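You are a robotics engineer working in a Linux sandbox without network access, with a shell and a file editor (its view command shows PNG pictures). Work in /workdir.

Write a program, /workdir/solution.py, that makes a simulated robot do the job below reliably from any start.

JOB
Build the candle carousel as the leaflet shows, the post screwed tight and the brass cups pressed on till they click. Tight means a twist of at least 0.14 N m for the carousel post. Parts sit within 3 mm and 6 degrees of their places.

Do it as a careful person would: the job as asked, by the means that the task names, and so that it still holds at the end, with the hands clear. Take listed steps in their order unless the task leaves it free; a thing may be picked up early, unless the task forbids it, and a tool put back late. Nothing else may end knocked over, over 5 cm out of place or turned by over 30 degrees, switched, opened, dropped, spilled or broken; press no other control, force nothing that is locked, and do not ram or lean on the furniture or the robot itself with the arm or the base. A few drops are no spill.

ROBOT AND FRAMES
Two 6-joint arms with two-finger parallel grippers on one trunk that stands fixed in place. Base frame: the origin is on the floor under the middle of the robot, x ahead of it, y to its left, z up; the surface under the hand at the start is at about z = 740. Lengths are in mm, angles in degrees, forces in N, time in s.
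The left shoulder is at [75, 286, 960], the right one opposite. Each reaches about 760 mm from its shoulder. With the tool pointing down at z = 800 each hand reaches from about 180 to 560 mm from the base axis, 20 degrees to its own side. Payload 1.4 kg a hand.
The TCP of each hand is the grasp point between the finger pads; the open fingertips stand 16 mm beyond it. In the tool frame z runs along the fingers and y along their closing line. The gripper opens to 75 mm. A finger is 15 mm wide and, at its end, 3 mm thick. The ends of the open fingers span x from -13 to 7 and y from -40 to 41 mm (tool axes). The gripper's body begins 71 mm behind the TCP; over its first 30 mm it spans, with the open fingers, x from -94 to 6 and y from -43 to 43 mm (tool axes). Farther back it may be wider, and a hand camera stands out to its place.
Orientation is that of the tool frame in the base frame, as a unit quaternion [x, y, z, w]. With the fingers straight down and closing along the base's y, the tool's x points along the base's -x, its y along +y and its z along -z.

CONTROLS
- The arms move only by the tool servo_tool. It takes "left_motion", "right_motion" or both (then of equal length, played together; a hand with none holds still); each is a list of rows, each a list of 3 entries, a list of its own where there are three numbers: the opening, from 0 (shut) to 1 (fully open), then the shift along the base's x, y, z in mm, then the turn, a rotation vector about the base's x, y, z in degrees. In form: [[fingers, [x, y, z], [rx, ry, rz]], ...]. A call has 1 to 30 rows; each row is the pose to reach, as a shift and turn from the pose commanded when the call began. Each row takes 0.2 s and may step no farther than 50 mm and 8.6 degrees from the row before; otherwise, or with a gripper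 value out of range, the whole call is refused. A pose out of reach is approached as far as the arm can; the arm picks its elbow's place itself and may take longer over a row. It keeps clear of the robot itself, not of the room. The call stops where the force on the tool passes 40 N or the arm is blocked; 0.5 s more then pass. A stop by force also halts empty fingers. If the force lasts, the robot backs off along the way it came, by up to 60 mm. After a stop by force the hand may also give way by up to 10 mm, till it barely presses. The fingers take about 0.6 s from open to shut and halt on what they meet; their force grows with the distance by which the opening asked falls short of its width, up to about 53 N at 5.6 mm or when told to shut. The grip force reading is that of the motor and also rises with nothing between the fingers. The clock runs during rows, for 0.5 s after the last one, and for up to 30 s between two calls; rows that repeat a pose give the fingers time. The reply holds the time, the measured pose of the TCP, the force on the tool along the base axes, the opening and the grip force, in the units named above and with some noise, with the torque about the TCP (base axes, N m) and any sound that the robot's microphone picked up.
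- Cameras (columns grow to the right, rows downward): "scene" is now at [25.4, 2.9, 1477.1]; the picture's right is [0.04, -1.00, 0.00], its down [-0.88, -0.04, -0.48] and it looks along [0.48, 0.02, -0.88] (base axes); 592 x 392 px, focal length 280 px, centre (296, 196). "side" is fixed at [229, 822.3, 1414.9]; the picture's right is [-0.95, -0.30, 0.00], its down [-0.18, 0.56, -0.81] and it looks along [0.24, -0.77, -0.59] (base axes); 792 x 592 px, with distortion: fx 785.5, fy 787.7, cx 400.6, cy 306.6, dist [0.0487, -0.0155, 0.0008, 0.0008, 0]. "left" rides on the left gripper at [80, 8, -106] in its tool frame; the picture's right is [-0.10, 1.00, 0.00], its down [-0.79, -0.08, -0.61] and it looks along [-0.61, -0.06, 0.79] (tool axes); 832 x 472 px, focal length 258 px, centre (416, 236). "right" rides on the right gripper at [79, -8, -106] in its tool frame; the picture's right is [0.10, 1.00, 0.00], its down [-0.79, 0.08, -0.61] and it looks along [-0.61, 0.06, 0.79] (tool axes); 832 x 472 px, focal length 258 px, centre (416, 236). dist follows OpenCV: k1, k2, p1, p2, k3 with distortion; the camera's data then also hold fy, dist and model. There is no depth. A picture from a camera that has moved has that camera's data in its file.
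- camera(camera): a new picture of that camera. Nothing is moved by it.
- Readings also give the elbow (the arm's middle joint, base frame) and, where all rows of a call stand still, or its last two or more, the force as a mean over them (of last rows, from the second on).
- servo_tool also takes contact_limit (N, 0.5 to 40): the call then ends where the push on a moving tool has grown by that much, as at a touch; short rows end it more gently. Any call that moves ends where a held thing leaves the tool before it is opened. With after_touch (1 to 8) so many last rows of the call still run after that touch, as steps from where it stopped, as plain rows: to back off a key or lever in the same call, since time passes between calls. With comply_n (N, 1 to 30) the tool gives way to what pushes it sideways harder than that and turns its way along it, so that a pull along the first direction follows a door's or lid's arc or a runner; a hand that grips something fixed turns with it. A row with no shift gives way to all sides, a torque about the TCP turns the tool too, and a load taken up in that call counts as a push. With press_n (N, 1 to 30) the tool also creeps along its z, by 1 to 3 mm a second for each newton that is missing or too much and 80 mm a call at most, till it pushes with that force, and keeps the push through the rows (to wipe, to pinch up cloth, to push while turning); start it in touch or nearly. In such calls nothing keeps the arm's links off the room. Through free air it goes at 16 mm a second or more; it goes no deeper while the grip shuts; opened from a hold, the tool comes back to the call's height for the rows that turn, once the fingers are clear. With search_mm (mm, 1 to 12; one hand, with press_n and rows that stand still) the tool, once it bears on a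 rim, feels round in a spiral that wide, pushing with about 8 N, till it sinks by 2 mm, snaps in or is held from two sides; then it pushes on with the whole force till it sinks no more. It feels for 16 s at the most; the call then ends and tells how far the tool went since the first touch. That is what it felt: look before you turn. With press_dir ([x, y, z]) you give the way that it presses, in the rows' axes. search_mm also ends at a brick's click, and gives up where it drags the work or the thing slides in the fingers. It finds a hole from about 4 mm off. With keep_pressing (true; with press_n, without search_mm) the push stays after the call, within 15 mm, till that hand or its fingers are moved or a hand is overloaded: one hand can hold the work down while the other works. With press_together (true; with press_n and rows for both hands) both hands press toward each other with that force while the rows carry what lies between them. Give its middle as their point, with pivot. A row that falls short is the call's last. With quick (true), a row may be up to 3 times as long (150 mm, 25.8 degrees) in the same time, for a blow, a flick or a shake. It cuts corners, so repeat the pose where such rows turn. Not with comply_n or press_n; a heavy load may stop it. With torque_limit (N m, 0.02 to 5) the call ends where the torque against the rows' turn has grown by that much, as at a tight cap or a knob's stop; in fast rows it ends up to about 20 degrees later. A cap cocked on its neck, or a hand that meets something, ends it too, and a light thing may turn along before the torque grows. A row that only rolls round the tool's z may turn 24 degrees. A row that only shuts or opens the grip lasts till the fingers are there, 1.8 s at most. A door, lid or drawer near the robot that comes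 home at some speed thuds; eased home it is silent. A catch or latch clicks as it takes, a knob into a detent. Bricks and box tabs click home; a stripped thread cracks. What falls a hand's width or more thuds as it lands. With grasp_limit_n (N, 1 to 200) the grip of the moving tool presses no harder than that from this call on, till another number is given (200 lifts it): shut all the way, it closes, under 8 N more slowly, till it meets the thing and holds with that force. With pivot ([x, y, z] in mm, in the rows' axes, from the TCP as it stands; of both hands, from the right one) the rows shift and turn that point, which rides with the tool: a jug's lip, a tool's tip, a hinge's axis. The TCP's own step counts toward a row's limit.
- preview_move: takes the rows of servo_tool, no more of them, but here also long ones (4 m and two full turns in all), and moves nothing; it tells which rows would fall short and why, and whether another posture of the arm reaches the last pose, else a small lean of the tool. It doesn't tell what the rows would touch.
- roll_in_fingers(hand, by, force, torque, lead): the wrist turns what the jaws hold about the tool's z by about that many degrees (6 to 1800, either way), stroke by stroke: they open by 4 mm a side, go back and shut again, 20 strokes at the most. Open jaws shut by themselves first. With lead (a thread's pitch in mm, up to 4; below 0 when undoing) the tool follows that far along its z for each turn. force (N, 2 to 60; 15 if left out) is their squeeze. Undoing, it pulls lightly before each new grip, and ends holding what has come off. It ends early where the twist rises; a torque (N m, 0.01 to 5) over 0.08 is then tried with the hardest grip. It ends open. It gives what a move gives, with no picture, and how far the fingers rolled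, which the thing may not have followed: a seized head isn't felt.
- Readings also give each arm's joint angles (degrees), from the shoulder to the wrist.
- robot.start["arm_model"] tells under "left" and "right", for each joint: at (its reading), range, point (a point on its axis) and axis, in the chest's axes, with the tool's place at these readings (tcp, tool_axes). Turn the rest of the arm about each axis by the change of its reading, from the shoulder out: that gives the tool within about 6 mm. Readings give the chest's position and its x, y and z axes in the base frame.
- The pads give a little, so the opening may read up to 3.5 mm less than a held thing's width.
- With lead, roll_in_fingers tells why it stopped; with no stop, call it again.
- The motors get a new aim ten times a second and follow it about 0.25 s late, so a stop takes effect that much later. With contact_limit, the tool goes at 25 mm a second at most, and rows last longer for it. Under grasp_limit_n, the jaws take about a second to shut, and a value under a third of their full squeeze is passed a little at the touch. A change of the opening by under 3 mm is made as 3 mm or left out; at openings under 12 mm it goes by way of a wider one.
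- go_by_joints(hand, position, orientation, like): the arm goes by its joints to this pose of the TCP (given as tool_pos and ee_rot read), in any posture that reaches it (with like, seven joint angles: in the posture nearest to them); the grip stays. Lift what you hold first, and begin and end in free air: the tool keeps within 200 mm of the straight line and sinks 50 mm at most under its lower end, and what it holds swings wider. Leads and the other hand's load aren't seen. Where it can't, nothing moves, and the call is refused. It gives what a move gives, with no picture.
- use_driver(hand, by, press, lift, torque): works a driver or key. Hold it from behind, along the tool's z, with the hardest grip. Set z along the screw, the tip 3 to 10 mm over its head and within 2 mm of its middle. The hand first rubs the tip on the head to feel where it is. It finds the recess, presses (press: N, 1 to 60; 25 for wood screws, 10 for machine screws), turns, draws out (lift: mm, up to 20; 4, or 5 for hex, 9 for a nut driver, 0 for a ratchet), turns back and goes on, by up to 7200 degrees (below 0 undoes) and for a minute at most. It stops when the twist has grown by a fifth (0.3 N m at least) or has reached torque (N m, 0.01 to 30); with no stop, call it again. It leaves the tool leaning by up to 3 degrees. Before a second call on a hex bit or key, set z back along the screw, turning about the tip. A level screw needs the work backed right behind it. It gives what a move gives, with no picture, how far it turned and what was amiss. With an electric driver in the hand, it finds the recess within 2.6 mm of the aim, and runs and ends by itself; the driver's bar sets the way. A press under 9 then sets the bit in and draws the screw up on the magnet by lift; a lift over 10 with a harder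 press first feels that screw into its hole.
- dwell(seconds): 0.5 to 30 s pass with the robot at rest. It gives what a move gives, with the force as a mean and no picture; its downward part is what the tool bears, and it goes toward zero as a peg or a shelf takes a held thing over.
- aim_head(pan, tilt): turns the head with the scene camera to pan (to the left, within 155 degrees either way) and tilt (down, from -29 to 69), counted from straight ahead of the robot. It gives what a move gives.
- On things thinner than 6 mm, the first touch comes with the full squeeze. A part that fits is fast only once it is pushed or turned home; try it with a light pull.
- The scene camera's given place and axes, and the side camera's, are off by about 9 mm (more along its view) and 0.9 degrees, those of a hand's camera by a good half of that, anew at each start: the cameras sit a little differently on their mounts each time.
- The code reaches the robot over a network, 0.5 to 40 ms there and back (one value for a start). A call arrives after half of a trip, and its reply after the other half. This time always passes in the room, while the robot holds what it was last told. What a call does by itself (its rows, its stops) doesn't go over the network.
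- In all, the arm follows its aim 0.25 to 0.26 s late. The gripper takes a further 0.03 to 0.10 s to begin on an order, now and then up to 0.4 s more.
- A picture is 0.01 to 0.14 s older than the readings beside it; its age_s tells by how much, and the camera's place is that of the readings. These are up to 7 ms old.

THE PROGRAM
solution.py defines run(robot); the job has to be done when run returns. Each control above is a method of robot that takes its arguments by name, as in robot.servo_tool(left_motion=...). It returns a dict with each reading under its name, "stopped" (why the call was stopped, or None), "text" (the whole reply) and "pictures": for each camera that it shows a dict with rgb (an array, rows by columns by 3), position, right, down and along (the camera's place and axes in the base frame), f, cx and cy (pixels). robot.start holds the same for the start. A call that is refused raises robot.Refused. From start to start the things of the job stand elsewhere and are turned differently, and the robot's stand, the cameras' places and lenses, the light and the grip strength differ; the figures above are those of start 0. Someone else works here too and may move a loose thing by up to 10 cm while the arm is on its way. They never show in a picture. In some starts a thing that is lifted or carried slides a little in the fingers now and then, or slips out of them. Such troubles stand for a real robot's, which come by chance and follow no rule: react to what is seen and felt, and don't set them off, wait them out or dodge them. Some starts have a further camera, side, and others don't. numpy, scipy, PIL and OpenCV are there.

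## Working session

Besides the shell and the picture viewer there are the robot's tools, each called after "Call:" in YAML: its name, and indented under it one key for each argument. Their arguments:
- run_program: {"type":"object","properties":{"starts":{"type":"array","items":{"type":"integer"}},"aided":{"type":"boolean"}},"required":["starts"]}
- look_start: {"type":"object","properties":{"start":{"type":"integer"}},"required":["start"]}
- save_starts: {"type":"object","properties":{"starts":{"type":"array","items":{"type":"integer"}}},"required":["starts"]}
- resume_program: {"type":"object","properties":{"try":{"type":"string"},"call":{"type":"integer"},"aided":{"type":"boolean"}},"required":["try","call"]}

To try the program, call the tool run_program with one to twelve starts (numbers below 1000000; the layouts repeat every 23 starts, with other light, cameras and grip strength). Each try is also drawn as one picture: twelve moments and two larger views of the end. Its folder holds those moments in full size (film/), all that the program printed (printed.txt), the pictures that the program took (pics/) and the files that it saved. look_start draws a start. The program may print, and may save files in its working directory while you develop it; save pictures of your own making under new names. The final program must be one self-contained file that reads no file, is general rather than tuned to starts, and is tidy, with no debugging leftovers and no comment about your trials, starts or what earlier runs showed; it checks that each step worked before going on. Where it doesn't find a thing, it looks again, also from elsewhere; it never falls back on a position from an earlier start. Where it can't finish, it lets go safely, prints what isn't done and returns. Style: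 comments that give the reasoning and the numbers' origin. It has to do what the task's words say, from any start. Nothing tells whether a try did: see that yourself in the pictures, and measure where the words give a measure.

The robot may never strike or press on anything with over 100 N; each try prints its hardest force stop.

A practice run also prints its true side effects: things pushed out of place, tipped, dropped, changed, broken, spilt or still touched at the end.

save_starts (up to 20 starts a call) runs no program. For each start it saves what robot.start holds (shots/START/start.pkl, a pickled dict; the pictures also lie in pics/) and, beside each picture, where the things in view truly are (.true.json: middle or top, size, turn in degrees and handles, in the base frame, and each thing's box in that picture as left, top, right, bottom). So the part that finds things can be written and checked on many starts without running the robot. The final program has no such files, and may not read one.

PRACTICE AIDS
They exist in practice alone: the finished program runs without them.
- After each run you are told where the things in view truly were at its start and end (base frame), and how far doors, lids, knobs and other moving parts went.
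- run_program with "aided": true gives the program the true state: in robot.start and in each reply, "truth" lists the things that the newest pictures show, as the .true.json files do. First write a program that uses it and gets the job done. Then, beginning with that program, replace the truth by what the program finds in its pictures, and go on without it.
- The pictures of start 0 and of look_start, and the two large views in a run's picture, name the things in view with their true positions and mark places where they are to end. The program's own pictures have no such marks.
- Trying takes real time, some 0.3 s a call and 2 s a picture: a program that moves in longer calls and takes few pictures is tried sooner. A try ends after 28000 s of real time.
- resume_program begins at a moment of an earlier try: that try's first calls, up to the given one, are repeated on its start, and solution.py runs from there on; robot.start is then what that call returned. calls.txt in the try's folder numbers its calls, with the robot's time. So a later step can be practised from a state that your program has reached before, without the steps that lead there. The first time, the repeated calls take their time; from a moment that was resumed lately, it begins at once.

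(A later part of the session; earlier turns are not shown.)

```bash
cd /workdir && cat src/c_vision.py src/d_arm.py
```

```text
# ---------------------------------------------------------------------------------------------
# Pictures
# ---------------------------------------------------------------------------------------------

TABLE_RGB = np.float32([95, 122, 150])  # every picture is balanced so that the table has this


def sample(image, uv):
    uv = np.asarray(uv, np.float32)
    return cv2.remap(image, uv[..., 0], uv[..., 1], cv2.INTER_LINEAR,
                     borderMode=cv2.BORDER_REPLICATE)


class Shot:
    """A hand camera's picture, with the true pose of the camera as far as it is known."""

    def __init__(self, picture, eye):
        self.raw, self.eye = picture["rgb"], eye
        self.f = picture["f"]
        self.centre = np.array([picture["cx"], picture["cy"]]) - 0.5
        self.hidden = np.zeros(self.raw.shape[:2], np.uint8)  # 1 where the gripper is
        self.maps = {}

    @cached_property
    def gain(self):
        some = self.raw[::4, ::4].reshape(-1, 3).astype(np.float32)
        blue = some[(some[:, 2] > 1.35 * some[:, 0]) & (some[:, 2] > 1.1 * some[:, 1])
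                    & (some[:, 2] > 80)]
        return TABLE_RGB / np.median(blue, axis=0) if len(blue) > 300 else np.float32(1)

    @cached_property
    def logs(self):
        """log(R/G), log(G/B), which shade hardly changes, and the log of the brightness."""
        r, g, b = cv2.split(np.log(cv2.GaussianBlur(self.raw * self.gain, (0, 0), 0.6) + 4))
        return np.float16([r - g, g - b, np.maximum(np.maximum(r, g), b) - np.log(154)])

    def colour(self, name, uv=None):
        """How well each pixel, or each of the points uv, has a material's colour: 0 to 1."""
        if name not in self.maps:  # kept as bytes, since a survey holds two dozen pictures
            self.maps[name] = np.uint8(255 * COLOURS[name](*np.float32(self.logs)) + 0.5)
        return (self.maps[name] if uv is None else sample(self.maps[name], uv)) / np.float32(255)

    def project(self, points):
        p = (np.asarray(points, float) - self.eye[:3, 3]) @ self.eye[:3, :3]
        return p[..., :2] / np.maximum(p[..., 2:], 1.0) * self.f + self.centre

    def sees(self, uv):
        rows, columns = self.hidden.shape
        inside = (uv > 3).all(-1) & (uv[..., 0] < columns - 4) & (uv[..., 1] < rows - 4)
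        return inside & (sample(self.hidden, uv[None])[0] == 0)

    def flat(self, image, height, origin, size, cell):
        """The picture laid onto a level plane; the result's rows run along x."""
        grid = np.array([[0, cell, origin[0]], [cell, 0, origin[1]], [0, 0, height], [0, 0, 1]])
        lens = np.array([[self.f, 0, self.centre[0]], [0, self.f, self.centre[1]], [0, 0, 1]])
        to_picture = lens @ inv(self.eye)[:3] @ grid
        flat = cv2.warpPerspective(np.asarray(image, np.float32), to_picture, (size[1], size[0]),
                                   flags=cv2.INTER_LINEAR | cv2.WARP_INVERSE_MAP)
        depth = (to_picture[2, 0] * np.arange(size[1]) + to_picture[2, 2]
                 + to_picture[2, 1] * np.arange(size[0])[:, None])
        flat[depth < 20] = 0
        return flat

    def hulls(self, shape, pose):
        return [cv2.convexHull(self.project(apply(pose, piece)).astype(np.float32))[:, 0]
                for piece in shape.pieces]

    def mask(self, shape, pose, grow=0):
        mask = np.zeros(self.hidden.shape, np.uint8)
        for hull in self.hulls(shape, pose):
            cv2.fillConvexPoly(mask, np.int32(np.clip(hull, -3000, 3000) * 8), 1, shift=3)
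        return cv2.dilate(mask, np.ones((2 * grow + 1,) * 2, np.uint8)) if grow else mask


def hue(u, v):
    return np.degrees(np.arctan2(u, v))


# u = log(R/G), v = log(G/B), w = log brightness, as Shot.logs gives them. Typical (u, v), read
# off balanced pictures: table (-.25, -.21), base (.37, .28), post (.27, .40), vane (.11, .30),
# brass (.2, 1), red (1, 0), tree (-.6, .4), fingers and paper (0, 0).
COLOURS = {
    "table": lambda u, v, w: ramp(-u - v, 0.1, 0.3) * ramp(-v, 0.0, 0.1),
    "green": lambda u, v, w: ramp(np.minimum(-u, v + 0.1), 0.08, 0.25),
    "red": lambda u, v, w: ramp(u - 1.2 * np.maximum(v, 0), 0.28, 0.5),
    "brown": lambda u, v, w: (ramp(u + v, 0.1, 0.35) * ramp(hue(u, v), 36, 44)
                              * ramp(hue(u, v), 85, 72)),
    "beech": lambda u, v, w: (ramp(u + v, 0.3, 0.48) * ramp(hue(u, v), 45, 39)
                              * ramp(hue(u, v), 20, 27) * ramp(v, 0.85, 0.65)),
    "birch": lambda u, v, w: (ramp(u + v, 0.12, 0.24) * ramp(hue(u, v), 38, 30)
                              * ramp(hue(u, v), -10, 5) * ramp(v, 0.7, 0.55)),
    "brass": lambda u, v, w: ramp(v - 0.8 * np.abs(u) + 0.18 * ramp(w, -0.5, -0.7), 0.25, 0.45),
    "dark": lambda u, v, w: ramp(w, -0.35, -0.7) * ramp(np.hypot(u, v), 0.26, 0.14),
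    "metal": lambda u, v, w: ramp(w, -0.7, -0.35) * ramp(np.hypot(u, v), 0.26, 0.14),
    "shade": lambda u, v, w: ramp(w, 0.5, -3.0),
    # When edges are sought, some other colours count half: a tree is nearly black in the hand's
    # shadow, and the hub's glow reddens a vane.
    "green edge": lambda u, v, w: np.maximum(COLOURS["green"](u, v, w), ramp(w, -1.0, -1.7) / 2),
    "birch edge": lambda u, v, w: (COLOURS["birch"](u, v, w) + ramp(u + v, 0.12, 0.24)
                                   * ramp(hue(u, v), 68, 58) * ramp(hue(u, v), -10, 5)) / 2,
}
SHADE_CONTRAST = 5.6  # makes a hole of half the brightness count as a full change of colour


def silhouette(shot, shape, pose, spacing=2.5):
    """Points on the outline of a union of convex pieces, and its outward normals there."""
    rings = []
    for piece in shape.pieces:
        uv = shot.project(apply(pose, piece))
        order = cv2.convexHull(uv.astype(np.float32), returnPoints=False)[:, 0]
        corners = uv[order]
        sides = np.roll(corners, -1, axis=0) - corners
        rings.append((piece[order], corners, unit(sides[:, ::-1] * [1, -1]), norm(sides)))
    points, normals = [], []
    for own, (piece, corners, outward, lengths) in enumerate(rings):
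        ends = np.r_[0, np.cumsum(lengths)]
        along = np.arange(0.3, ends[-1], max(spacing, ends[-1] / 200))
        k = np.searchsorted(ends, along) - 1
        share = ((along - ends[k]) / lengths[k])[:, None]
        on = piece[k] * (1 - share) + np.roll(piece, -1, axis=0)[k] * share
        beside = shot.project(apply(pose, on)) + 0.8 * outward[k]
        free = np.ones(len(k), bool)
        for other, (_, corners2, outward2, _) in enumerate(rings):
            if other != own:
                free &= (beside @ outward2.T - (corners2 * outward2).sum(1)).max(1) > 0
        points.append(on[free])
        normals.append(outward[k][free])
    return np.vstack(points), np.vstack(normals)


def mouth_edges(shot, shape, pose):
    """Points round the mouths of holes that face the camera, with normals out of the hole."""
    points, outward = shape.mouths
    world = apply(pose, points)
    facing = unit(shot.eye[:3, 3] - world) @ pose[:3, 2] > 0.25
    along = shot.project(apply(pose, points + 0.1 * np.cross(Z, outward))) - shot.project(world)
    return points[facing], unit(along[:, ::-1] * [-1, 1])[facing]


def seek(shot, uv, normals, colour, reach):
    """Along each normal, the place where a colour ends: offsets in pixels, and weights.

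    The colour map only picks the edge. Its exact place is where the picture itself changes
    fastest, which does not depend on thresholds.
    """
    steps = np.arange(-reach - 3, reach + 3.1, 0.5)
    lines = uv[:, None] + steps[:, None] * normals[:, None]
    beside = 0.8 * normals[:, None, ::-1] * [1, -1]
    strips = [lines - beside, lines, lines + beside]
    rgb = np.mean([sample(shot.raw, strip) for strip in strips], axis=0) * shot.gain
    amount = np.mean([shot.colour(colour, strip) for strip in strips], axis=0)
    amount *= SHADE_CONTRAST if colour == "shade" else 1
    change = norm(ndimage.gaussian_filter1d(rgb, 1.3, axis=1, order=1)) * 2
    fall = ndimage.correlate1d(amount, np.array([1, 1, 1, 1, .5, 0, -.5, -1, -1, -1, -1]) / 4.5,
                               axis=1)
    peak = (change >= np.roll(change, 1, 1)) & (change > np.roll(change, -1, 1))
    merit = (np.clip(fall, 0, 1) * change / (change + 12) * peak * (np.abs(steps) <= reach)
             * np.exp(-0.5 * (steps / reach) ** 2))
    k, rows = np.clip(merit.argmax(1), 1, len(steps) - 2), np.arange(len(uv))
    before, at, after = change[rows, k - 1], change[rows, k], change[rows, k + 1]
    offset = steps[k] + 0.25 * (before - after) / np.minimum(before - 2 * at + after, -1e-6)
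    weight = ramp(fall[rows, k], 0.1, 0.4) * ramp(at, 2.5, 10) * (merit[rows, k] > 0)
    return np.where(weight > 0, offset, 0), weight


def find_edges(shot, shape, pose, reach, covered=None):
    """A shape's edges in a picture: (points on the shape, normals, pixels found, weights)."""
    if isinstance(shape, Group):
        covered = np.zeros(shot.hidden.shape, np.uint8) if covered is None else covered.copy()
        found = []
        for member, at in sorted(shape.others, key=lambda other: norm(
                apply(pose @ other[1], other[0].middle) - shot.eye[:3, 3])):
            points, *rest = find_edges(shot, member, pose @ at, reach, covered)
            found.append((apply(at, points), *rest))
            covered |= shot.mask(member, pose @ at, 1)
        found.append(find_edges(shot, shape.first, pose, reach, covered))
        return [np.concatenate(column) for column in zip(*found)]
    edge = shape.colour + " edge"
    sets = [(*silhouette(shot, shape, pose), edge if edge in COLOURS else shape.colour)]
    if shape.mouths is not None:
        sets.append((*mouth_edges(shot, shape, pose), "shade"))
    found = [(np.zeros((0, 3)), np.zeros((0, 2)), np.zeros((0, 2)), np.zeros(0))]
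    for points, normals, colour in sets:
        if not len(points):
            continue
        uv = shot.project(apply(pose, points))
        seen = shot.sees(uv) & (points[:, 2] > shape.above) & (points[:, 0] < shape.within)
        if covered is not None:
            seen &= sample(covered, uv[None])[0] == 0
        if seen.any():
            offset, weight = seek(shot, uv[seen], normals[seen], colour, reach)
            found.append((points[seen], normals[seen],
                          uv[seen] + offset[:, None] * normals[seen], weight))
    return [np.concatenate(column) for column in zip(*found)]


def edge_equations(shot, pose, edges, about):
    """How far the edges miss (pixels), and how a twist of the shape about a point changes it."""
    points, normals, pixels, _ = edges
    world = apply(pose, points)
    p = (world - shot.eye[:3, 3]) @ shot.eye[:3, :3]
    slope = np.c_[normals, -(normals * p[:, :2]).sum(1) / p[:, 2]] * shot.f / p[:, 2:]
    slope = slope @ shot.eye[:3, :3].T
    miss = ((shot.project(world) - pixels) * normals).sum(1)
    return miss, np.c_[slope, np.radians(np.cross(world - about, slope))]


EDGE_NOISE = 0.7  # pixels; twice the scatter of one point, since neighbours err alike


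class Fit:
    """A shape's pose in one or more pictures, found by pulling its edges onto theirs.

    `spread` tells how far the pose may be from `prior` (one sigma: three shifts of the shape's
    middle and three turns, along `axes`). `share` is the part of the edges in view that lie
    where they should, which tells whether the thing is there at all.
    """

    def __init__(self, shots, shape, prior, spread, reaches=(8, 5, 3, 2, 2), start=None,
                 axes=np.eye(3), covered=None):
        stiffness = np.kron(np.eye(2), axes[:3, :3]) / np.asarray(spread, float)
        stiffness = stiffness @ stiffness.T
        covered = covered or [None] * len(shots)
        pose = prior if start is None else start
        for reach in reaches:
            self.edges = [find_edges(s, shape, pose, reach, c) for s, c in zip(shots, covered)]
            strength = np.concatenate([e[3] for e in self.edges])
            for width in (reach / 2, reach / 3, reach / 4):
                about = apply(pose, shape.middle)
                miss, slope = map(np.concatenate, zip(*(
                    edge_equations(s, pose, e, about) for s, e in zip(shots, self.edges))))
                weight = strength / (1 + (miss / width) ** 2) ** 2 / EDGE_NOISE ** 2
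                self.information = slope.T * weight @ slope
                step = np.linalg.solve(
                    self.information + stiffness,
                    stiffness @ gap(prior, pose, shape.middle) - slope.T @ (weight * miss))
                pose = twist(step, about) @ pose
        self.pose = pose
        self.count = len(miss)
        self.share = ((np.abs(miss) < 1.1) & (strength > 0.2)).sum() / max(len(miss), 20)
        self.doubt = np.sqrt(np.diag(inv(self.information + stiffness)))


def best_turn(shots, shape, pose, period):
    """The pose turned about its own axis so that its holes lie on the darkest places."""
    points, outward = shape.mouths

    def darkness(turned):
        total = 0.0
        for shot in shots:
            inner, outer = (shot.project(apply(turned, points + k * outward)) for k in (-2.5, 3))
            contrast = np.diff(shot.colour("shade", np.array([outer, inner])), axis=0)[0]
            total += np.clip(SHADE_CONTRAST * contrast, -1, 1) @ (shot.sees(inner) & shot.sees(outer))
        return total

    return max((pose @ turn(a * Z) for a in np.arange(-period / 2, period / 2, 2)), key=darkness)


# ---------------------------------------------------------------------------------------------
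# Arms. Link lengths and joint ranges are those of robot.start["arm_model"]; a posture is the
# six joints that move. `side` is 1 for the left arm and -1 for the right.
# ---------------------------------------------------------------------------------------------

LINKS = np.array([[60, 0, 960], [20, 0, 0], [0, 0, 264.05], [245.05, 0, 60], [74, 0, 0],
                  [0, 0, 0]])
WRIST = np.array([-44.05, 0, -166.3])  # where the last two axes cross, in the tool frame
FLANGE = shift([166.3, 0, -44.05]) @ turn(90 * Y)
# The elbow is straight at 13.8. Under about 31 the hand drifts by centimetres that the readings
# don't show, so it is kept above that.
LOWEST = np.array([-148, -88, 32, -88, 2, -118.0])
HIGHEST = np.array([173, 118, 175, 88, 178, 118.0])
STIFFNESS = np.array([1.4, 1.4, 1.4, 0.175, 0.175, 0.175])  # N m per degree, from pushing
# Front edge (x) and top (z) of the slab that bears the arms, and the 10 mm the robot keeps from it.
PLATFORM = np.array([170.0, 900.0])


def joint_axes(side):
    return np.array([-side * Z, Y, Y, Y, side * Z, -side * X])


@cache
def joint_terms(side):
    """A joint's pose on the link before it is terms[0] + sin * terms[1] + (1 - cos) * terms[2]."""
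    cross = np.pad(np.cross(np.eye(3), joint_axes(side)[:, None]), ((0, 0), (0, 1), (0, 1)))
    return np.array([shift(link) for link in LINKS]), cross, cross @ cross


def link_poses(side, postures):
    """The poses of the six links and of the tool, for one posture or an array of them."""
    angles = np.radians(np.subtract(postures, [0, 0, 90, 0, 90, 0]))[..., None, None]
    terms = joint_terms(side)
    steps = terms[0] + np.sin(angles) * terms[1] + (1 - np.cos(angles)) * terms[2]
    poses = list(itertools.accumulate([shift(300 * side * Y), *np.moveaxis(steps, -3, 0), FLANGE],
                                      np.matmul))
    return np.stack(poses[1:], axis=-3)


def forward(side, postures):
    return link_poses(side, postures)[..., 6, :, :]


def joint_room(postures):
    return np.minimum(postures - LOWEST, HIGHEST - postures).min(-1)


def inverse(side, poses):
    """The elbow-up posture for each tool pose, and the degrees left to the nearest joint stop."""
    upper, lower = LINKS[2, 2], norm(LINKS[3])
    bend = np.arctan2(LINKS[3, 2], LINKS[3, 0])
    wrist = poses[..., :3, :3] @ WRIST + poses[..., :3, 3] - LINKS[0] - 300 * side * Y
    bearing = np.arctan2(wrist[..., 1], wrist[..., 0])
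    cos, sin = np.cos(bearing), np.sin(bearing)
    ahead = cos[..., None] * poses[..., 0, :3] + sin[..., None] * poses[..., 1, :3]
    across = cos[..., None] * poses[..., 1, :3] - sin[..., None] * poses[..., 0, :3]
    dip = np.arctan2(-poses[..., 2, 2], ahead[..., 2])
    out = norm(wrist[..., :2]) - LINKS[1, 0] - LINKS[4, 0] * np.cos(dip)
    up = wrist[..., 2] + LINKS[4, 0] * np.sin(dip)
    elbow = np.arccos(np.clip((out**2 + up**2 - upper**2 - lower**2) / (2 * upper * lower), -1, 1))
    shoulder = np.arctan2(out, up) - np.arctan2(lower * np.sin(elbow), upper + lower * np.cos(elbow))
    postures = np.degrees(np.stack([
        -side * bearing, shoulder, elbow + bend, dip - shoulder - elbow - bend + np.pi / 2,
        np.pi / 2 + side * np.arcsin(np.clip(across[..., 2], -1, 1)),
        -side * np.arctan2(across[..., 0], across[..., 1])], axis=-1))
    return postures, joint_room(postures)


def bent(posture):
    """Draws a stretched arm in by a few mm, so that its elbow stays safe when it sags."""
    return posture + max(LOWEST[2] + 7 - posture[2], 0) * np.array([0, -0.5, 1, -0.5, 0, 0])


def gravity_torques(side, postures):
    """N m on each joint, from rough masses (kg) at the middles of the links and in the hand."""
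    links = link_poses(side, postures)
    at = links[..., :6, :2, 3]
    centres = np.concatenate([(at[..., 1:4, :] + at[..., 2:5, :]) / 2, np.array(
        [[-44, 0, -146, 1], [-36, 0, -91, 1]]) @ links[..., 6, :2, :].swapaxes(-1, -2)], axis=-2)
    borne = np.triu(np.ones((6, 5)), -1) * [1.4, 1.0, 0.45, 0.4, 0.75]  # by each joint
    levers = 9.81e-3 * (borne @ centres - borne.sum(1)[:, None] * at)
    axes = (links[..., :6, :2, :3] * joint_axes(side)[:, None]).sum(-1)
    return axes[..., 1] * levers[..., 0] - axes[..., 0] * levers[..., 1]


def densify(postures, step):
    return np.vstack([np.linspace(a, b, int(np.abs(b - a).max() / step) + 2)[:-1]
                      for a, b in zip(postures, postures[1:])] + [postures[-1]])


def straight(start, goal, point=(0, 0, 0)):
    """Poses along the way on which a point of the tool goes straight; the start is left out."""
    step = gap(goal, start, point)
    count = int(max(norm(step[:3]) / 10, norm(step[3:]) / 4)) + 1
    return np.array([twist(step * k / count, apply(start, point)) @ start
                     for k in range(1, count + 1)])


def camera_pose(picture):
    pose = shift(picture["position"])
    u, _, v = np.linalg.svd(np.c_[picture["right"], picture["down"], picture["along"]])
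    pose[:3, :3] = u @ v
    return pose


class Arm:
    """One arm. Poses are true poses unless they are called readings or aims; postures are
    always as the motors count them."""

    # What separates the readings from the truth: six joint offsets, each joint's sag in degrees
    # per N m, and a twist of the arm's foot. Means and sigmas, from calibrating a dozen arms.
    TYPICAL = np.array([0, 0.5, -0.5, 0, 0, 0, 0, 0.03, 0.03, 0.4, 0.6, 0, 0, 0, 0, 0, -1.2, 0])
    DOUBT = np.array([0.6, 1, 1, 2.5, 2.5, 2.5, 0.01, 0.03, 0.05, 0.25, 0.3, 0.01,
                      12, 6, 6, 0.3, 0.4, 0.01])

    def __init__(self, robot, name):
        self.robot, self.name = robot, name
        self.side = 1 if name == "left" else -1
        self.shoulder = LINKS[0] + 300 * self.side * Y
        self.errors = self.TYPICAL
        self.opening = 75.0
        self.load, self.load_width = None, 0.0  # the part in the fingers
        self.snaps = 0
        self.adrift = False  # after a stop, the pose that is now commanded is only roughly known
        self.note(robot.start)
        self.aim = self.reading
        self.given_mount = inv(self.reading) @ camera_pose(robot.start["pictures"][name])
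        self.mount, self.mounts = self.given_mount, []

    def note(self, reply):
        self.reply = reply
        self.reading = shift(reply[self.name + "_tool_pos"])
        self.reading[:3, :3] = Rotation.from_quat(reply[self.name + "_ee_rot"]).as_matrix()
        self.width = reply[self.name + "_gripper_width"]
        self.force = np.array(reply[self.name + "_contact_force"])
        self.snaps += bool(re.search(r"^heard.*(snap|click)", reply["text"], re.MULTILINE))

    def joint_errors(self, postures):
        return self.errors[:6] + self.errors[6:12] * gravity_torques(self.side, postures)

    def links(self, postures):
        return (twist(self.errors[12:], self.shoulder)
                @ link_poses(self.side, postures + self.joint_errors(postures)))

    def tool(self, postures):
        return self.links(postures)[..., 6, :, :]

    def true(self, readings):
        return self.tool(inverse(self.side, readings)[0])

    def solve(self, poses):
        """Postures for tool poses, and the degrees that each leaves to the nearest joint stop."""
        joints = inverse(self.side, inv(twist(self.errors[12:], self.shoulder)) @ poses)[0]
        postures = joints - self.joint_errors(joints - self.errors[:6])
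        return postures, joint_room(postures)

    @property
    def pose(self):
        return self.true(self.reading)

    @property
    def posture(self):
        return inverse(self.side, self.reading)[0]

    @property
    def lead(self):
        """How far each joint's aim is ahead of it."""
        return inverse(self.side, self.aim)[0] - self.posture

    def look(self):
        picture = self.robot.camera(camera=self.name)["pictures"][self.name]
        if len(self.mounts) < 7:  # one rounded reading is 0.4 mm off, the median of seven isn't
            self.mounts.append(gap(inv(self.reading) @ camera_pose(picture), self.given_mount))
        self.reading = camera_pose(picture) @ inv(self.given_mount)
        shot = Shot(picture, np.eye(4))
        shot.arm, shot.reading, shot.width = self, self.reading, self.width
        return self.place(shot)

    def place(self, shot):
        """Gives one of this arm's pictures its pose and its blind area, by the calibration."""
        shot.tool = self.true(shot.reading)
        shot.eye = shot.tool @ self.mount
        shot.hidden = shot.mask(gripper(shot.width), shot.tool, 2)
        return shot

    def send(self, aims, **options):
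        """Commands rows of poses as the motors read them; returns why it stopped, if it did."""
        for first in range(0, len(aims), 30):
            batch = aims[first:first + 30]
            rows = [[self.opening / 75, *gap(aim, self.aim).reshape(2, 3).tolist()]
                    for aim in batch]
            self.note(self.robot.servo_tool(**{self.name + "_motion": rows}, **options))
            stopped = self.reply["stopped"]
            short = re.search(r"out of reach.*?row (\d+).*?short by ([\d.]+)", self.reply["text"])
            if stopped:
                self.aim, self.adrift = self.reading, True
            elif short:  # the command got part of the way to that row, and its lead remains
                before, row = [self.aim, *batch][int(short[1]) - 1:][:2]
                step = gap(row, before)
                step *= ramp(float(short[2]), norm(step[:3]) + 0.1, 0)
                self.aim, self.adrift = twist(step, before[:3, 3]) @ before, True
                stopped = "out of reach"
            else:
                self.aim = batch[-1]
            if self.load and self.width < max(self.load_width - 7, self.load_width / 3):
                lost, self.load = self.load, None
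                raise Trouble(f"a {lost.kind.name} slipped out of the {self.name} hand")
            if stopped:
                return stopped
        return None

    def rest(self, always=False):
        """To be called in free air, where the commanded pose is close to the reading."""
        if self.adrift or always:
            self.aim, self.adrift = self.reading, False

    def follow(self, postures, pace=1.0, **options):
        """Goes through postures at that share of the top speed, easing in and out so that the
        soft joints don't swing on."""
        postures = np.clip(postures, LOWEST + [0.5, 0.5, -5, 0.5, 0.5, 0.5], HIGHEST - 0.5)
        fine = densify(np.vstack([inverse(self.side, self.aim)[0], postures]), 0.5)
        poses = forward(self.side, fine)
        length = np.r_[0, np.cumsum(np.maximum.reduce([
            norm(np.diff(poses[:, :3, 3], axis=0)) / 42,
            norm(rotvec(poses[1:] @ inv(poses[:-1]))) / 8,
            np.abs(np.diff(fine, axis=0))[:, :4].max(1) / 6]))]
        for count in itertools.count(1):
            k = np.arange(1, count + 1)
            done = np.cumsum(np.minimum.reduce([np.full(count, pace), 0.35 * k, 0.2 * k[::-1]]))
            if done[-1] >= length[-1]:
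                break
        return self.send(forward(self.side, np.column_stack([
            np.interp(done / done[-1] * length[-1], length, joint) for joint in fine.T])), **options)

    def move(self, goal, pace=0.4, **options):
        """Straight to a pose. The lead that the joints have now makes up for their sag."""
        return self.follow(self.solve(straight(self.pose, goal))[0] + self.lead, pace, **options)

    def lean(self, *offsets, rows=3, **options):
        """Shifts the aim through offsets from where it is now. In free air the hand follows to
        within a mm or two; against something fixed the arm is a spring of about 0.7 N/mm."""
        corners = np.vstack([np.zeros(3), *offsets]) @ self.pose[:3, :3] @ self.reading[:3, :3].T
        return self.send([shift(step) @ self.aim for a, b in zip(corners, corners[1:])
                          for step in np.linspace(a, b, rows + 1)[1:]], **options)

    def settle(self, goal, within, tries=3):
        """Moves the aim by what is missing till the hand is there."""
        for _ in range(tries):
            miss = goal[:3, 3] - self.pose[:3, 3]
            if (np.abs(miss) < within).all() or self.lean(np.clip(0.8 * miss, -5, 5), rows=2):
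                return

    def spring(self, force, point, postures):
        """The leads with which the joints make a force at a point, and no other."""
        links = self.links(postures)[..., :6, :3, :]
        axes = (links[..., :3] * joint_axes(self.side)[:, None]).sum(-1)
        return np.cross(axes, point - links[..., 3]) @ force / 1000 / STIFFNESS

    def relax(self, lead):
        """Stops pushing: `lead` is what it was in free air."""
        self.follow([self.posture + lead], 0.3)

    def grip(self, opening, force=200):
        self.opening = opening
        if opening:
            self.load = None
        self.send([self.aim] * 2, grasp_limit_n=force)
```

```bash
cd /workdir && cat src/e_calibrate.py src/f_parts.py src/g_world.py
```

```text
# ---------------------------------------------------------------------------------------------
# Calibration
# ---------------------------------------------------------------------------------------------

# The part of the table that the arms can reach, as a grid.
CORNER, CELL, GRID = np.array([120.0, -680.0]), 4.0, (180, 360)
RIM = Shape("brown", BASE.pieces)


def find_mount(arm, shots):
    """Where the camera truly sits on the hand, from how the open fingers show in it."""
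    old = arm.given_mount
    arm.given_mount = twist(np.median(arm.mounts, axis=0), old[:3, 3]) @ old
    for shot in shots:
        shot.reading = shot.reading @ old @ inv(arm.given_mount)
    views = [Shot({"rgb": s.raw, "f": s.f, "cx": s.centre[0] + 0.5, "cy": s.centre[1] + 0.5},
                  arm.given_mount) for s in shots[:4]]
    for view in views:
        view.hidden[int(view.centre[1] + 0.21 * view.f):] = 1  # the sliders begin here
    # The stated mount may be a centimetre off, so the fit is begun from several sides.
    fit = max((Fit(views, fingers(shots[0].width), np.eye(4), [4, 4, 5, 0.35, 0.35, 0.35],
                   (14, 10, 7, 5, 4, 3, 2), shift(start))
               for start in [np.zeros(3), *box((0,), (-7, 7), (-7, 7))]), key=lambda fit: fit.share)
    if fit.share < 0.4:
        raise Trouble(f"the {arm.name} camera does not show the fingers")
    arm.mount = inv(fit.pose) @ arm.given_mount


def spot_base(shots):
    """The base anywhere on the table: the one brown disc that is 200 mm wide."""
    seen = sum(s.flat(1 - s.hidden, TABLE + 15, CORNER, GRID, CELL) for s in shots)
    brown = sum(s.flat((s.colour("brown") - s.colour("table")) * (1 - s.hidden), TABLE + 15,
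                       CORNER, GRID, CELL) for s in shots) / (seen + 0.01)
    radius = np.hypot(*np.mgrid[-30:31, -30:31]) * CELL
    disc = np.float32(radius < 95) - ((radius > 105) & (radius < 120))
    score = cv2.filter2D(brown, -1, disc, borderType=cv2.BORDER_CONSTANT)
    return shift([*(CORNER + CELL * np.array(np.unravel_index(score.argmax(), GRID))), TABLE])


def fit_base(shot, guess, spread, reaches):
    """The base in one picture, whichever way it is turned; None if it isn't clearly there."""
    rim = Fit([shot], RIM, guess, spread, reaches)
    if rim.share < 0.3:
        return None
    fit = Fit([shot], BASE, best_turn([shot], BASE, rim.pose, 90), [10, 10, 10, 3, 3, 5],
              (4, 3, 2, 2))
    return fit if fit.share > 0.55 and fit.count > 110 else None


def calibrate(arms, shots):
    """Finds the joint errors that make all pictures agree on one base, lying on the table."""
    sightings = [(s, fit_base(s, spot_base([s]), [20, 20, 20, 3, 3, 0.1], (16, 11, 7, 5, 3)))
                 for s in shots]
    sightings = [(s, fit) for s, fit in sightings if fit]
    if not sightings:
        raise Trouble("the base is not in sight")
    middle = np.median([fit.pose[:2, 3] for _, fit in sightings], axis=0)
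    turns = np.radians([4 * heading(fit.pose[:, 0]) for _, fit in sightings])
    base = shift([*middle, TABLE]) @ turn(np.angle(np.exp(1j * turns).sum(), deg=True) / 4 * Z)
    for _ in range(2):
        base = adjust_arms(arms, sightings, base)
        sightings = [(s, fit_base(s.arm.place(s), base, [5, 5, 5, 1, 1, 0.1], (6, 4, 3)))
                     for s in shots]
        sightings = [(s, fit) for s, fit in sightings if fit]
    for arm in arms:
        if sum(s.arm is arm and norm(fit.pose[:3, 3] - base[:3, 3]) < 6
               for s, fit in sightings) < 4:
            raise Trouble(f"too few pictures of the {arm.name} hand agree on the base")
    return base


def adjust_arms(arms, sightings, base):
    """One least-squares round over both arms' errors and the base's place and turn."""
    groups = []
    for arm in arms:
        own = [(s, fit) for s, fit in sightings if s.arm is arm]
        if own:
            # The holes repeat every 90 degrees. Backlash adds about 0.6 mm and 0.15 degrees
            # to what a picture leaves open.
            seen = [inv(s.tool) @ fit.pose @ turn(90 * Z * round(
                heading((inv(fit.pose) @ base)[:, 0]) / 90)) for s, fit in own]
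            scales = [np.linalg.cholesky(inv(inv(fit.information + 1e-3 * np.eye(6))
                                             + np.diag([0.6**2] * 3 + [0.15**2] * 3))).T
                      for _, fit in own]
            groups.append((arm, np.array([s.reading for s, _ in own]), np.array(seen),
                           np.array(scales)))

    def moved(x):
        return twist([x[0], x[1], 0, 0, 0, x[2]], base[:3, 3]) @ base

    def misses(x):
        target, result = moved(x), []
        for (arm, readings, seen, scales), scaled in zip(groups, np.split(x[3:], len(groups))):
            arm.errors = Arm.TYPICAL + scaled * Arm.DOUBT
            found = arm.true(readings) @ seen
            miss = np.c_[(found - target)[:, :3] @ [*BASE.middle, 1], rotvec(found @ inv(target))]
            # In the middle of the workspace the fingertips are within a few mm of their reading.
            middle = tool_pose([400, 150 * arm.side, 800])
            result += [np.einsum("nij,nj->ni", scales, miss).ravel(), scaled,
                       gap(arm.true(middle), middle)[:3] / 3]
        return np.concatenate(result)

    x = np.zeros(3 + len(Arm.DOUBT) * len(groups))
    for loss in ("soft_l1", "cauchy"):
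        x = least_squares(misses, x, loss=loss, f_scale=2.5, max_nfev=20).x
    misses(x)
    return moved(x)


# ---------------------------------------------------------------------------------------------
# The kinds of parts, and finding them
# ---------------------------------------------------------------------------------------------

def leaning(angle):
    """Which way is up, in a round part's frame, when its axis leans by this much."""
    return apply(turn(angle * Y), Z)


class Kind:
    """`rests` are the ways a part can lie: which way is up in its frame, and the heights of
    its lowest point above the table (on a rack or on the base it is not 0). They are the faces
    of the part's hull that have its centre of mass above them. A part that is let go leaning by
    `rocks` rights itself; that is half the angle at which it would fall over."""

    def __init__(self, name, shape, count, rocks, rests):
        self.name, self.shape, self.count = name, shape, count
        self.rocks, self.rests = rocks, rests
        self.round = shape is not VANE
        self.usual = 1 if self.round else 3  # how many of the rests occur without a fall

    def showing(self, pose):
        """The shape of a loose part, without what is hidden in the candles' rack."""
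        in_rack = self.shape is CANDLE and tilt(pose) < 10 and 2.5 < pose[2, 3] - TABLE < 13
        return self.shape.sunk(14) if in_rack else self.shape

    def resting(self, up, yaw=0.0, place=(0, 0), height=0.0):
        """The pose in which the part rests with its middle over a place."""
        up = unit(np.array(up, float))
        pose = turn(yaw * Z) @ turn(swing(up, Z) if up[2] > -0.999 else 180 * X)
        return shift([*(place - apply(pose, self.shape.middle)[:2]),
                      TABLE + height - apply(pose, self.shape.corners)[:, 2].min()]) @ pose


ON_SIDE, BLADE_FLAT = (0.106, -0.982, 0.159), (-0.16, -0.54, 0.83)  # the usual rests of a vane
UPSIDE_DOWN = (0, 0.2, -0.98)
# Attitudes from which a vane that is let go tips into the first two, by its centre of mass.
TIPS_ON_SIDE, TIPS_FLAT = (0.14, -0.93, -0.34), (-0.13, -0.62, 0.77)
NEARLY_UPRIGHT = (-0.14, -0.17, 0.97)
KINDS = {kind.name: kind for kind in (
    Kind("post", POST, 1, 7, [(Z, [0]), (leaning(92), [0, 20])]),
    Kind("tree", TREE, 4, 10, [(Z, [0, 20]), (leaning(100), [0, 20])]),
    Kind("cup", CUP, 4, 25, [(Z, [0, 20]), (leaning(90), [0, 20]), (-Z, [0, 20])]),
    Kind("candle", CANDLE, 4, 5, [(Z, [0, 6, 20]), (leaning(90), [0, 20])]),
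    Kind("hub", HUB, 1, 20, [(Z, [0, 20]), (leaning(90), [0]), (-Z, [0, 20])]),
    Kind("vane", VANE, 6, 0, [(ON_SIDE, [0, 20]), (BLADE_FLAT, [0, 10, 20]), ((-0.05, 0, 1), [11]),
                              (UPSIDE_DOWN, [0, 20]), ((-0.04, 0.66, -0.75), [0]),
                              ((0.132, 0.991, 0), [0])]))}
LEVELS = np.arange(0, 133, CELL)  # heights above the table; the post's wood ends at 124


def right_way_round(kind, shots, pose):
    """Turns a pose over if the part only looks the same that way up.

    A vane cannot lie rolled by 7 to 22 degrees, but one that is upside down seems to.
    A cup's foot is flat from 5 mm outwards, whereas its top has a bore of radius 7. Between rings
    at 6 and 10 mm the log of the colour differs by under 0.25 on the foot, over 0.45 on the top.
    """
    if kind.shape is VANE and 7 < heading([pose[2, 2], -pose[2, 1]]) < 22:
        middle = apply(pose, VANE.middle)
        return kind.resting(UPSIDE_DOWN, heading(pose[:, 0]), middle[:2],
                            20 * (middle[2] > TABLE + 22))
    votes = 0.0
    for shot, (height, outward) in itertools.product(shots, ((0, -1), (24.4, 1))):
        rings = shot.project(apply(pose, [circle(radius, height) for radius in (6.2, 10)]))
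        sight = shot.eye[:3, 3] - apply(pose, height * Z)
        facing = outward * unit(sight) @ pose[:3, 2]
        if kind.shape is CUP and facing > 0.35 and shot.sees(np.vstack(rings)).all():
            contrast = np.median(norm(np.diff(np.log(sample(shot.raw, rings) + 4.0), axis=0)))
            votes += outward * min(contrast - 0.35, 0.3) * (facing / norm(sight)) ** 2
    return pose if votes >= 0 else pose @ turn(180 * Y, CUP.middle)


class Survey:
    """Several pictures merged into a grid of small cubes over the table.

    For each colour a cube holds the pictures' vote, from 1 (all show that colour there) to -1
    (all show bare table behind it). Any other colour may be something in the way, so it counts
    only a third against.
    """

    def __init__(self, shots):
        self.shots = shots
        names = ["table", "beech", "green", "brass", "red", "birch"]
        sums = np.zeros((len(LEVELS), *GRID, len(names) + 1), np.float32)
        cells = CORNER + CELL * np.moveaxis(np.indices(GRID), 0, -1)
        for shot in shots:
            seen = 1 - shot.hidden
            layers = [shot.colour(name) * seen for name in names] + [np.float32(seen)]
            nearness = np.float32(200**2 / (200**2 + norm(cells - shot.eye[:2, 3]) ** 2))
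            for some in (slice(0, 4), slice(4, 7)):  # OpenCV warps four layers at the most
                image = np.dstack(layers[some])
                for k, level in enumerate(LEVELS):
                    sums[k, ..., some] += (shot.flat(image, TABLE + level, CORNER, GRID, CELL)
                                           * nearness[..., None])
        sums[..., :-1] /= sums[..., -1:] + 0.05
        self.shares = dict(zip(names, np.moveaxis(sums, -1, 0)))

    def votes(self, colour):
        own, table = self.shares[colour], self.shares["table"]
        return own - table - (1 - own - table) / 3

    def showing(self, shape, pose):
        """The pictures that have a shape in view, the best first."""
        core = apply(pose, shape.core)
        merits = [(s.sees(s.project(core)).mean(), norm(s.eye[:3, 3] - core[0])) for s in self.shots]
        return [self.shots[k] for k in np.argsort([far / 1000 - seen for seen, far in merits])
                if merits[k][0] > 0.7]

    def presence(self, shape, pose):
        """The best pictures' vote for a shape's colour inside it, against the table's and the
        base's. Other colours may be something in front, so they don't count."""
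        votes = []
        for shot in self.showing(shape, pose)[:5]:
            uv = shot.project(apply(pose, shape.core))[None]
            own = shot.colour(shape.colour, uv)
            behind = np.maximum(shot.colour("table", uv), shot.colour("brown", uv))
            votes.append((own - behind * (1 - own)).mean())
        return np.mean(votes) if votes else 0.0

    def guesses(self, kind):
        """Resting poses in which a kind's shape covers its colour and little else, best first:
        (score, whether it is a usual rest, pose)."""
        votes = self.votes(kind.shape.colour)
        seeds = np.argwhere(votes[:12].max(0) > 0.25)
        votes = np.pad(votes, ((0, 30), (30, 30), (30, 30)), constant_values=-1)
        strides = np.array([votes.shape[2], 1, votes[0].size])
        anchors = (seeds + 30) @ strides[:2]
        guesses = []
        # End for end a lying part covers much the same cubes, so both ways get their guesses.
        for (rest, (up, heights)), half in itertools.product(enumerate(kind.rests), (0, 180)):
            yaws = [0] if kind.round and abs(up[2]) > 0.99 else range(half, half + 180, 8)
            if half not in yaws:
                continue
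            poses = [kind.resting(up, yaw, height=h) for h in heights for yaw in yaws]
            scores = np.zeros((len(poses), len(seeds)))
            for score, pose in zip(scores, poses):
                for points, sign in ((kind.shape.core, 1), (kind.shape.halo, -1)):
                    cubes = np.rint((apply(pose, points) - TABLE * Z) / CELL).astype(int)
                    cubes = cubes[cubes[:, 2] >= 0]
                    score += sign * votes.ravel()[anchors[:, None] + cubes @ strides].mean(1)
            best, left = scores.argmax(0), scores.max(0)
            for _ in range(kind.count + (14 if rest < kind.usual else 4)):
                if not len(left) or left.max() < (0.25 if rest < kind.usual else 0.5):
                    break
                k = left.argmax()
                guesses.append((left[k], rest < kind.usual,
                                shift([*(CORNER + CELL * seeds[k]), 0]) @ poses[best[k]]))
                left[norm(seeds - seeds[k]) * CELL < 20] = 0
        return sorted(guesses, key=lambda guess: -guess[0] - guess[1])

    def confirm(self, kind, pose):
        """Fits a guess to the pictures that show it best; returns the pose and how well it fits."""
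        shots = self.showing(kind.shape, pose)[:5]
        if not shots:
            return pose, 0.0
        lean = 0.3 if kind.round and abs(pose[2, 2]) > 0.99 else 6
        pose = Fit(shots, kind.showing(pose), pose, [4, 4, 0.3, lean, lean, 6], (5, 3, 2)).pose
        shares = sorted(Fit([shot], kind.showing(pose), pose, [1.5, 1.5, 1.5, 1, 1, 1], (3, 2)).share
                        for shot in shots)
        return right_way_round(kind, self.showing(kind.shape, pose), pose), np.mean(shares[-3:])

    def find(self, kind, base, taken, seats, fallen):
        """The poses of the parts of one kind, the surest first, leaving out those in `taken`.

        A hub, cup or vane looks much the same upside down, but is hardly so unless one has
        `fallen`. A part that has slipped from the fingers may also be in one of the free `seats`.
        True parts fit with a share of 0.7 or more; wax bars and the like reach 0.5.
        """
        def possible(pose):
            return (BASE.distance(apply(inv(base) @ pose, kind.shape.core)) < -4).mean() < 0.1 \
                and not any(overlap(kind, pose, other) for other in taken)

        checked, bonus = [], 0.2 if fallen else 1.0
        in_seats = [(1.5 * self.presence(kind.shape, pose), True, pose) for pose in seats * fallen]
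        for score, usual, pose in in_seats + self.guesses(kind):
            rival = max([c[0] for c in checked if overlap(kind, pose, c[2])] + [0])
            if score > 0.25 and rival < score + bonus * usual + 1.9 and possible(pose):
                pose, share = self.confirm(kind, pose)
                if share > (0.45 if usual else 0.6) and score + 2 * share > 1.8 and possible(pose):
                    checked.append((score + 2 * share + bonus * usual, score + 2 * share, pose))
        found = []
        for _, merit, pose in sorted(checked, key=lambda c: -c[0]):
            if not any(overlap(kind, pose, other) for _, other in found):
                found.append((merit, pose))
        return [pose for _, pose in sorted(found, key=lambda f: -f[0])]


def overlap(kind, pose, other):
    return (kind.shape.distance(apply(inv(other) @ pose, kind.shape.core)) < 4).mean() > 0.25


# ---------------------------------------------------------------------------------------------
# What stands on the table, and how much room it leaves
# ---------------------------------------------------------------------------------------------

def map_clutter(shots, known):
    """Points on everything that is neither table nor part, and the cells of bare table.

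    A cube is empty if pictures show bare table behind it, and nothing floats. Pixels that show
    known parts say nothing either way.
    """
    sums = np.zeros((len(LEVELS), *GRID, 4), np.float32)
    for shot in shots:
        seen = (1 - shot.hidden) * (sum(shot.mask(shape, pose, 4) for shape, pose in known) == 0)
        wood = np.maximum(shot.colour("brown"), shot.colour("beech"))
        layers = np.dstack([seen, shot.colour("table") * seen, wood * seen,
                            shot.colour("metal") * seen]).astype(np.float32)
        for k, level in enumerate(LEVELS):
            sums[k] += shot.flat(layers, TABLE + level, CORNER, GRID, CELL)
    seen, table, wood, metal = np.moveaxis(sums, -1, 0)
    solid = table < 0.3 + 0.1 * seen
    top = np.zeros(GRID, np.uint8)
    bare = ndimage.binary_opening(~solid[0], np.ones((5, 5)))
    cv2.fillConvexPoly(top, cv2.convexHull(np.argwhere(bare)[:, ::-1].astype(np.int32)), 1)
    top = ndimage.binary_erosion(top, iterations=3, border_value=1)
    solid[0] = ndimage.binary_opening(solid[0] & top & (seen[0] > 0.9), np.ones((2, 2)))
    cells = np.argwhere(solid[0])
    feet = np.c_[CORNER + CELL * cells, np.full(len(cells), TABLE + 3)]
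    apart = np.full(GRID, np.inf)  # from the nearest known part
    apart[tuple(cells.T)] = np.min([shape.distance(apply(inv(pose), feet))
                                    for shape, pose in known], axis=0)
    solid[0] &= apart >= 3
    heights = np.cumprod(solid, axis=0).sum(0) * CELL + CELL * solid[0]
    blobs, count = ndimage.label(solid[0])
    for blob in (blobs == k + 1 for k in range(count)):
        if blob.sum() < 40 and metal[0][blob].sum() > 0.5 * seen[0][blob].sum():
            heights[blob] = 92  # the tab of a wick, which is too thin to be carved
        elif blob.sum() < 40 and apart[blob].min() < 18:
            heights[blob] = 0  # a part's shadow
        elif blob.sum() < 1000 and wood[0][blob].sum() > 0.5 * seen[0][blob].sum():
            heights[blob] = np.minimum(heights[blob], 21)  # the racks are 20 mm high
        elif blob.sum() > 1000:
            # A leaflet hides the table behind it. It leans back by 25 to 30 degrees.
            slope = 2.2 * CELL * np.cumsum(blob, axis=0)
            heights[blob] = np.where(heights > LEVELS[-1] + CELL, np.minimum(slope, 230),
                                     np.minimum(heights, slope + 20))[blob]
    columns = heights[..., None] > np.arange(0, 240, CELL)
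    shell = np.argwhere(columns & ~ndimage.binary_erosion(columns, border_value=1))
    return shell * CELL + [*CORNER, TABLE], top & ~solid[0]


def ball_grid(xs, ys, zs, radius):
    return np.c_[box(xs, ys, zs), np.full(len(xs) * len(ys) * len(zs), float(radius))]


def finger_balls(width):
    """Balls (x, y, z, radius) that fill the fingers, in the tool frame."""
    rows = [(14.4, 5, -2.6, 3, 1.6), (10, 4, -7, 3, 2.2), (4, 3.5, -12, 3, 2.8),
            (-3, 3, -16, 3, 3.4), (-12, 2.5, -21, 4, 4.4), (-24, 0, -24, 3, 7), (-40, -3, -33, 3, 10)]
    return np.vstack([ball_grid(np.linspace(near, far, count), [s * (width / 2 + r)], [z], r)
                      for z, near, far, count, r in rows for s in (-1, 1)])


def hand_balls(width):
    """The same for the rest of the hand: sliders, body, motor, wrist and camera."""
    slider = width / 2 + 17
    return np.vstack([
        ball_grid([-58, -40, -22, -3], [-slider, -slider / 3, slider / 3, slider], [-64], 11),
        ball_grid(np.linspace(-81, -7, 5), np.linspace(-36, 36, 5), [-86], 16),
        [[-44, 0, -118, 34], [*WRIST, 48], [88, 0, -114, 24], [55, 0, -135, 20], [20, 0, -135, 20]]])


# The corners of the gripper's body, which are lowest when the hand leans back. In such postures
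# they meet the table up to 12 mm sooner than the calibration tells.
KEEL = ball_grid([-94], [-43, 43], [-71], 10)
FOREARM = np.r_[ball_grid([-180, -120, -60], [0], [-30], 50), ball_grid([0, 40], [0], [0], 50)]


# For each kind: what bears it, its homes there, the height above its home at which it meets
# the rim, the height below which it is surely in, and how much farther from the camera it seems
# to be in the fingers than it is. The post's home is where its thread takes.
FITS = {"post": (None, [shift(25.5 * Z)], 8.5, 2, 0),
        "tree": (None, [shift([*hole, 15]) for hole in HOLES], 7, 3, 0),
        "cup": (None, [shift([*pin, 20]) for pin in PINS], 6.3, 3.6, -1.1),
        "candle": ("cup", [shift(12 * Z)], 12.4, 7, 1.2),
        "hub": ("post", [shift(125.5 * Z)], 19.5, 12, 0.7),
        "vane": ("hub", [slot @ shift([19.5, 0, 31]) for slot in SLOTS], 13, 7.5, -0.9)}
DROOP = turn(2.8 * Y)  # a vane that is let go hangs in the play of its slot


class Seat:
    """A place for a part: `home` is its pose on the part that bears it, or else on the base."""

    def __init__(self, bench, name, bearer, number):
        self.bench, self.bearer, self.number = bench, bearer, number
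        _, homes, self.depth, self.inside, self.bias = FITS[name]
        self.home, self.spins = homes[number], name == "vane"
        self.hides = {"tree": 5, "candle": 12.4, "vane": 13}.get(name, -1)

    @property
    def pose(self):
        return self.bench.on(self.bearer) @ self.home


class Part:
    """A thing on the table. Once it is built in, it has a `seat`, and `home` is its pose on
    what bears it. `held` is its pose in the tool frame while it is carried."""

    def __init__(self, kind, pose):
        self.kind, self.shape, self.pose = kind, kind.shape, pose
        self.seat = self.home = self.held = self.gripped = self.hung = self.choice = None
        self.failures = np.zeros(2 * len(GRASPS[kind.name]))  # by arm and grasp

    @property
    def showing(self):
        """Its shape without what is hidden in its seat or rack."""
        return self.shape.sunk(self.seat.hides) if self.seat else self.kind.showing(self.pose)


def from_platform(points):
    beyond = np.abs(points - [0, 0, PLATFORM[1] - 30]) - [PLATFORM[0], 430, 30]
    return norm(np.maximum(beyond, 0))


class Room:
    """Tells how far an arm keeps from everything, as things stand now."""

    AMPLE = 18.0  # more clearance than this isn't worth telling apart

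    def __init__(self, clutter, base, parts, rotor=False):
        """With `rotor`, all the space under the finished rotor counts as taken."""
        self.base = base[:3, 3]
        self.drum = (116, 197) if rotor else (100, 20)  # radius and height
        self.tree = cKDTree(np.vstack([clutter, [self.base]]
                                      + [apply(part.pose, part.shape.skin) for part in parts]),
                            balanced_tree=False)

    def from_things(self, points, reach):
        """Distances from everything but the table itself."""
        base = np.stack([norm(points[..., :2] - self.base[:2]), points[..., 2] - TABLE],
                        axis=-1) - self.drum
        return np.minimum.reduce([self.tree.query(points, distance_upper_bound=reach)[0],
                                  from_platform(points), norm(np.maximum(base, 0))])

    def around(self, poses, balls, rise=0.0):
        """For each pose, the clearance of balls that ride on it, after lifting them by `rise`."""
        points = ride(poses, balls)
        points[..., 2] += rise
        room = np.minimum(points[..., 2] - TABLE - balls[:, 3], self.AMPLE).min(-1)
        for radius in np.unique(balls[:, 3]):
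            room = np.minimum(room, self.from_things(points[..., balls[:, 3] == radius, :],
                                                     radius + self.AMPLE).min(-1) - radius)
        return room

    def clearance(self, arm, postures, width, load=None, tips_rise=0.0):
        """For each posture. `load` is points on a held part, in the tool frame."""
        links, balls = arm.links(postures), finger_balls(width)
        tools = links[..., 6, :, :]
        rooms = [self.around(tools, balls, tips_rise * ramp(balls[:, 2], -20, 0)),
                 self.around(tools, hand_balls(width)),
                 self.around(links[..., 3, :, :], FOREARM),
                 (ride(tools, KEEL)[..., 2] - KEEL[:, 3]).min(-1) - TABLE]
        if load is not None:
            rooms.append(self.around(tools, np.c_[load, np.full(len(load), 2.0)]))
        return np.min(rooms, axis=0)
```

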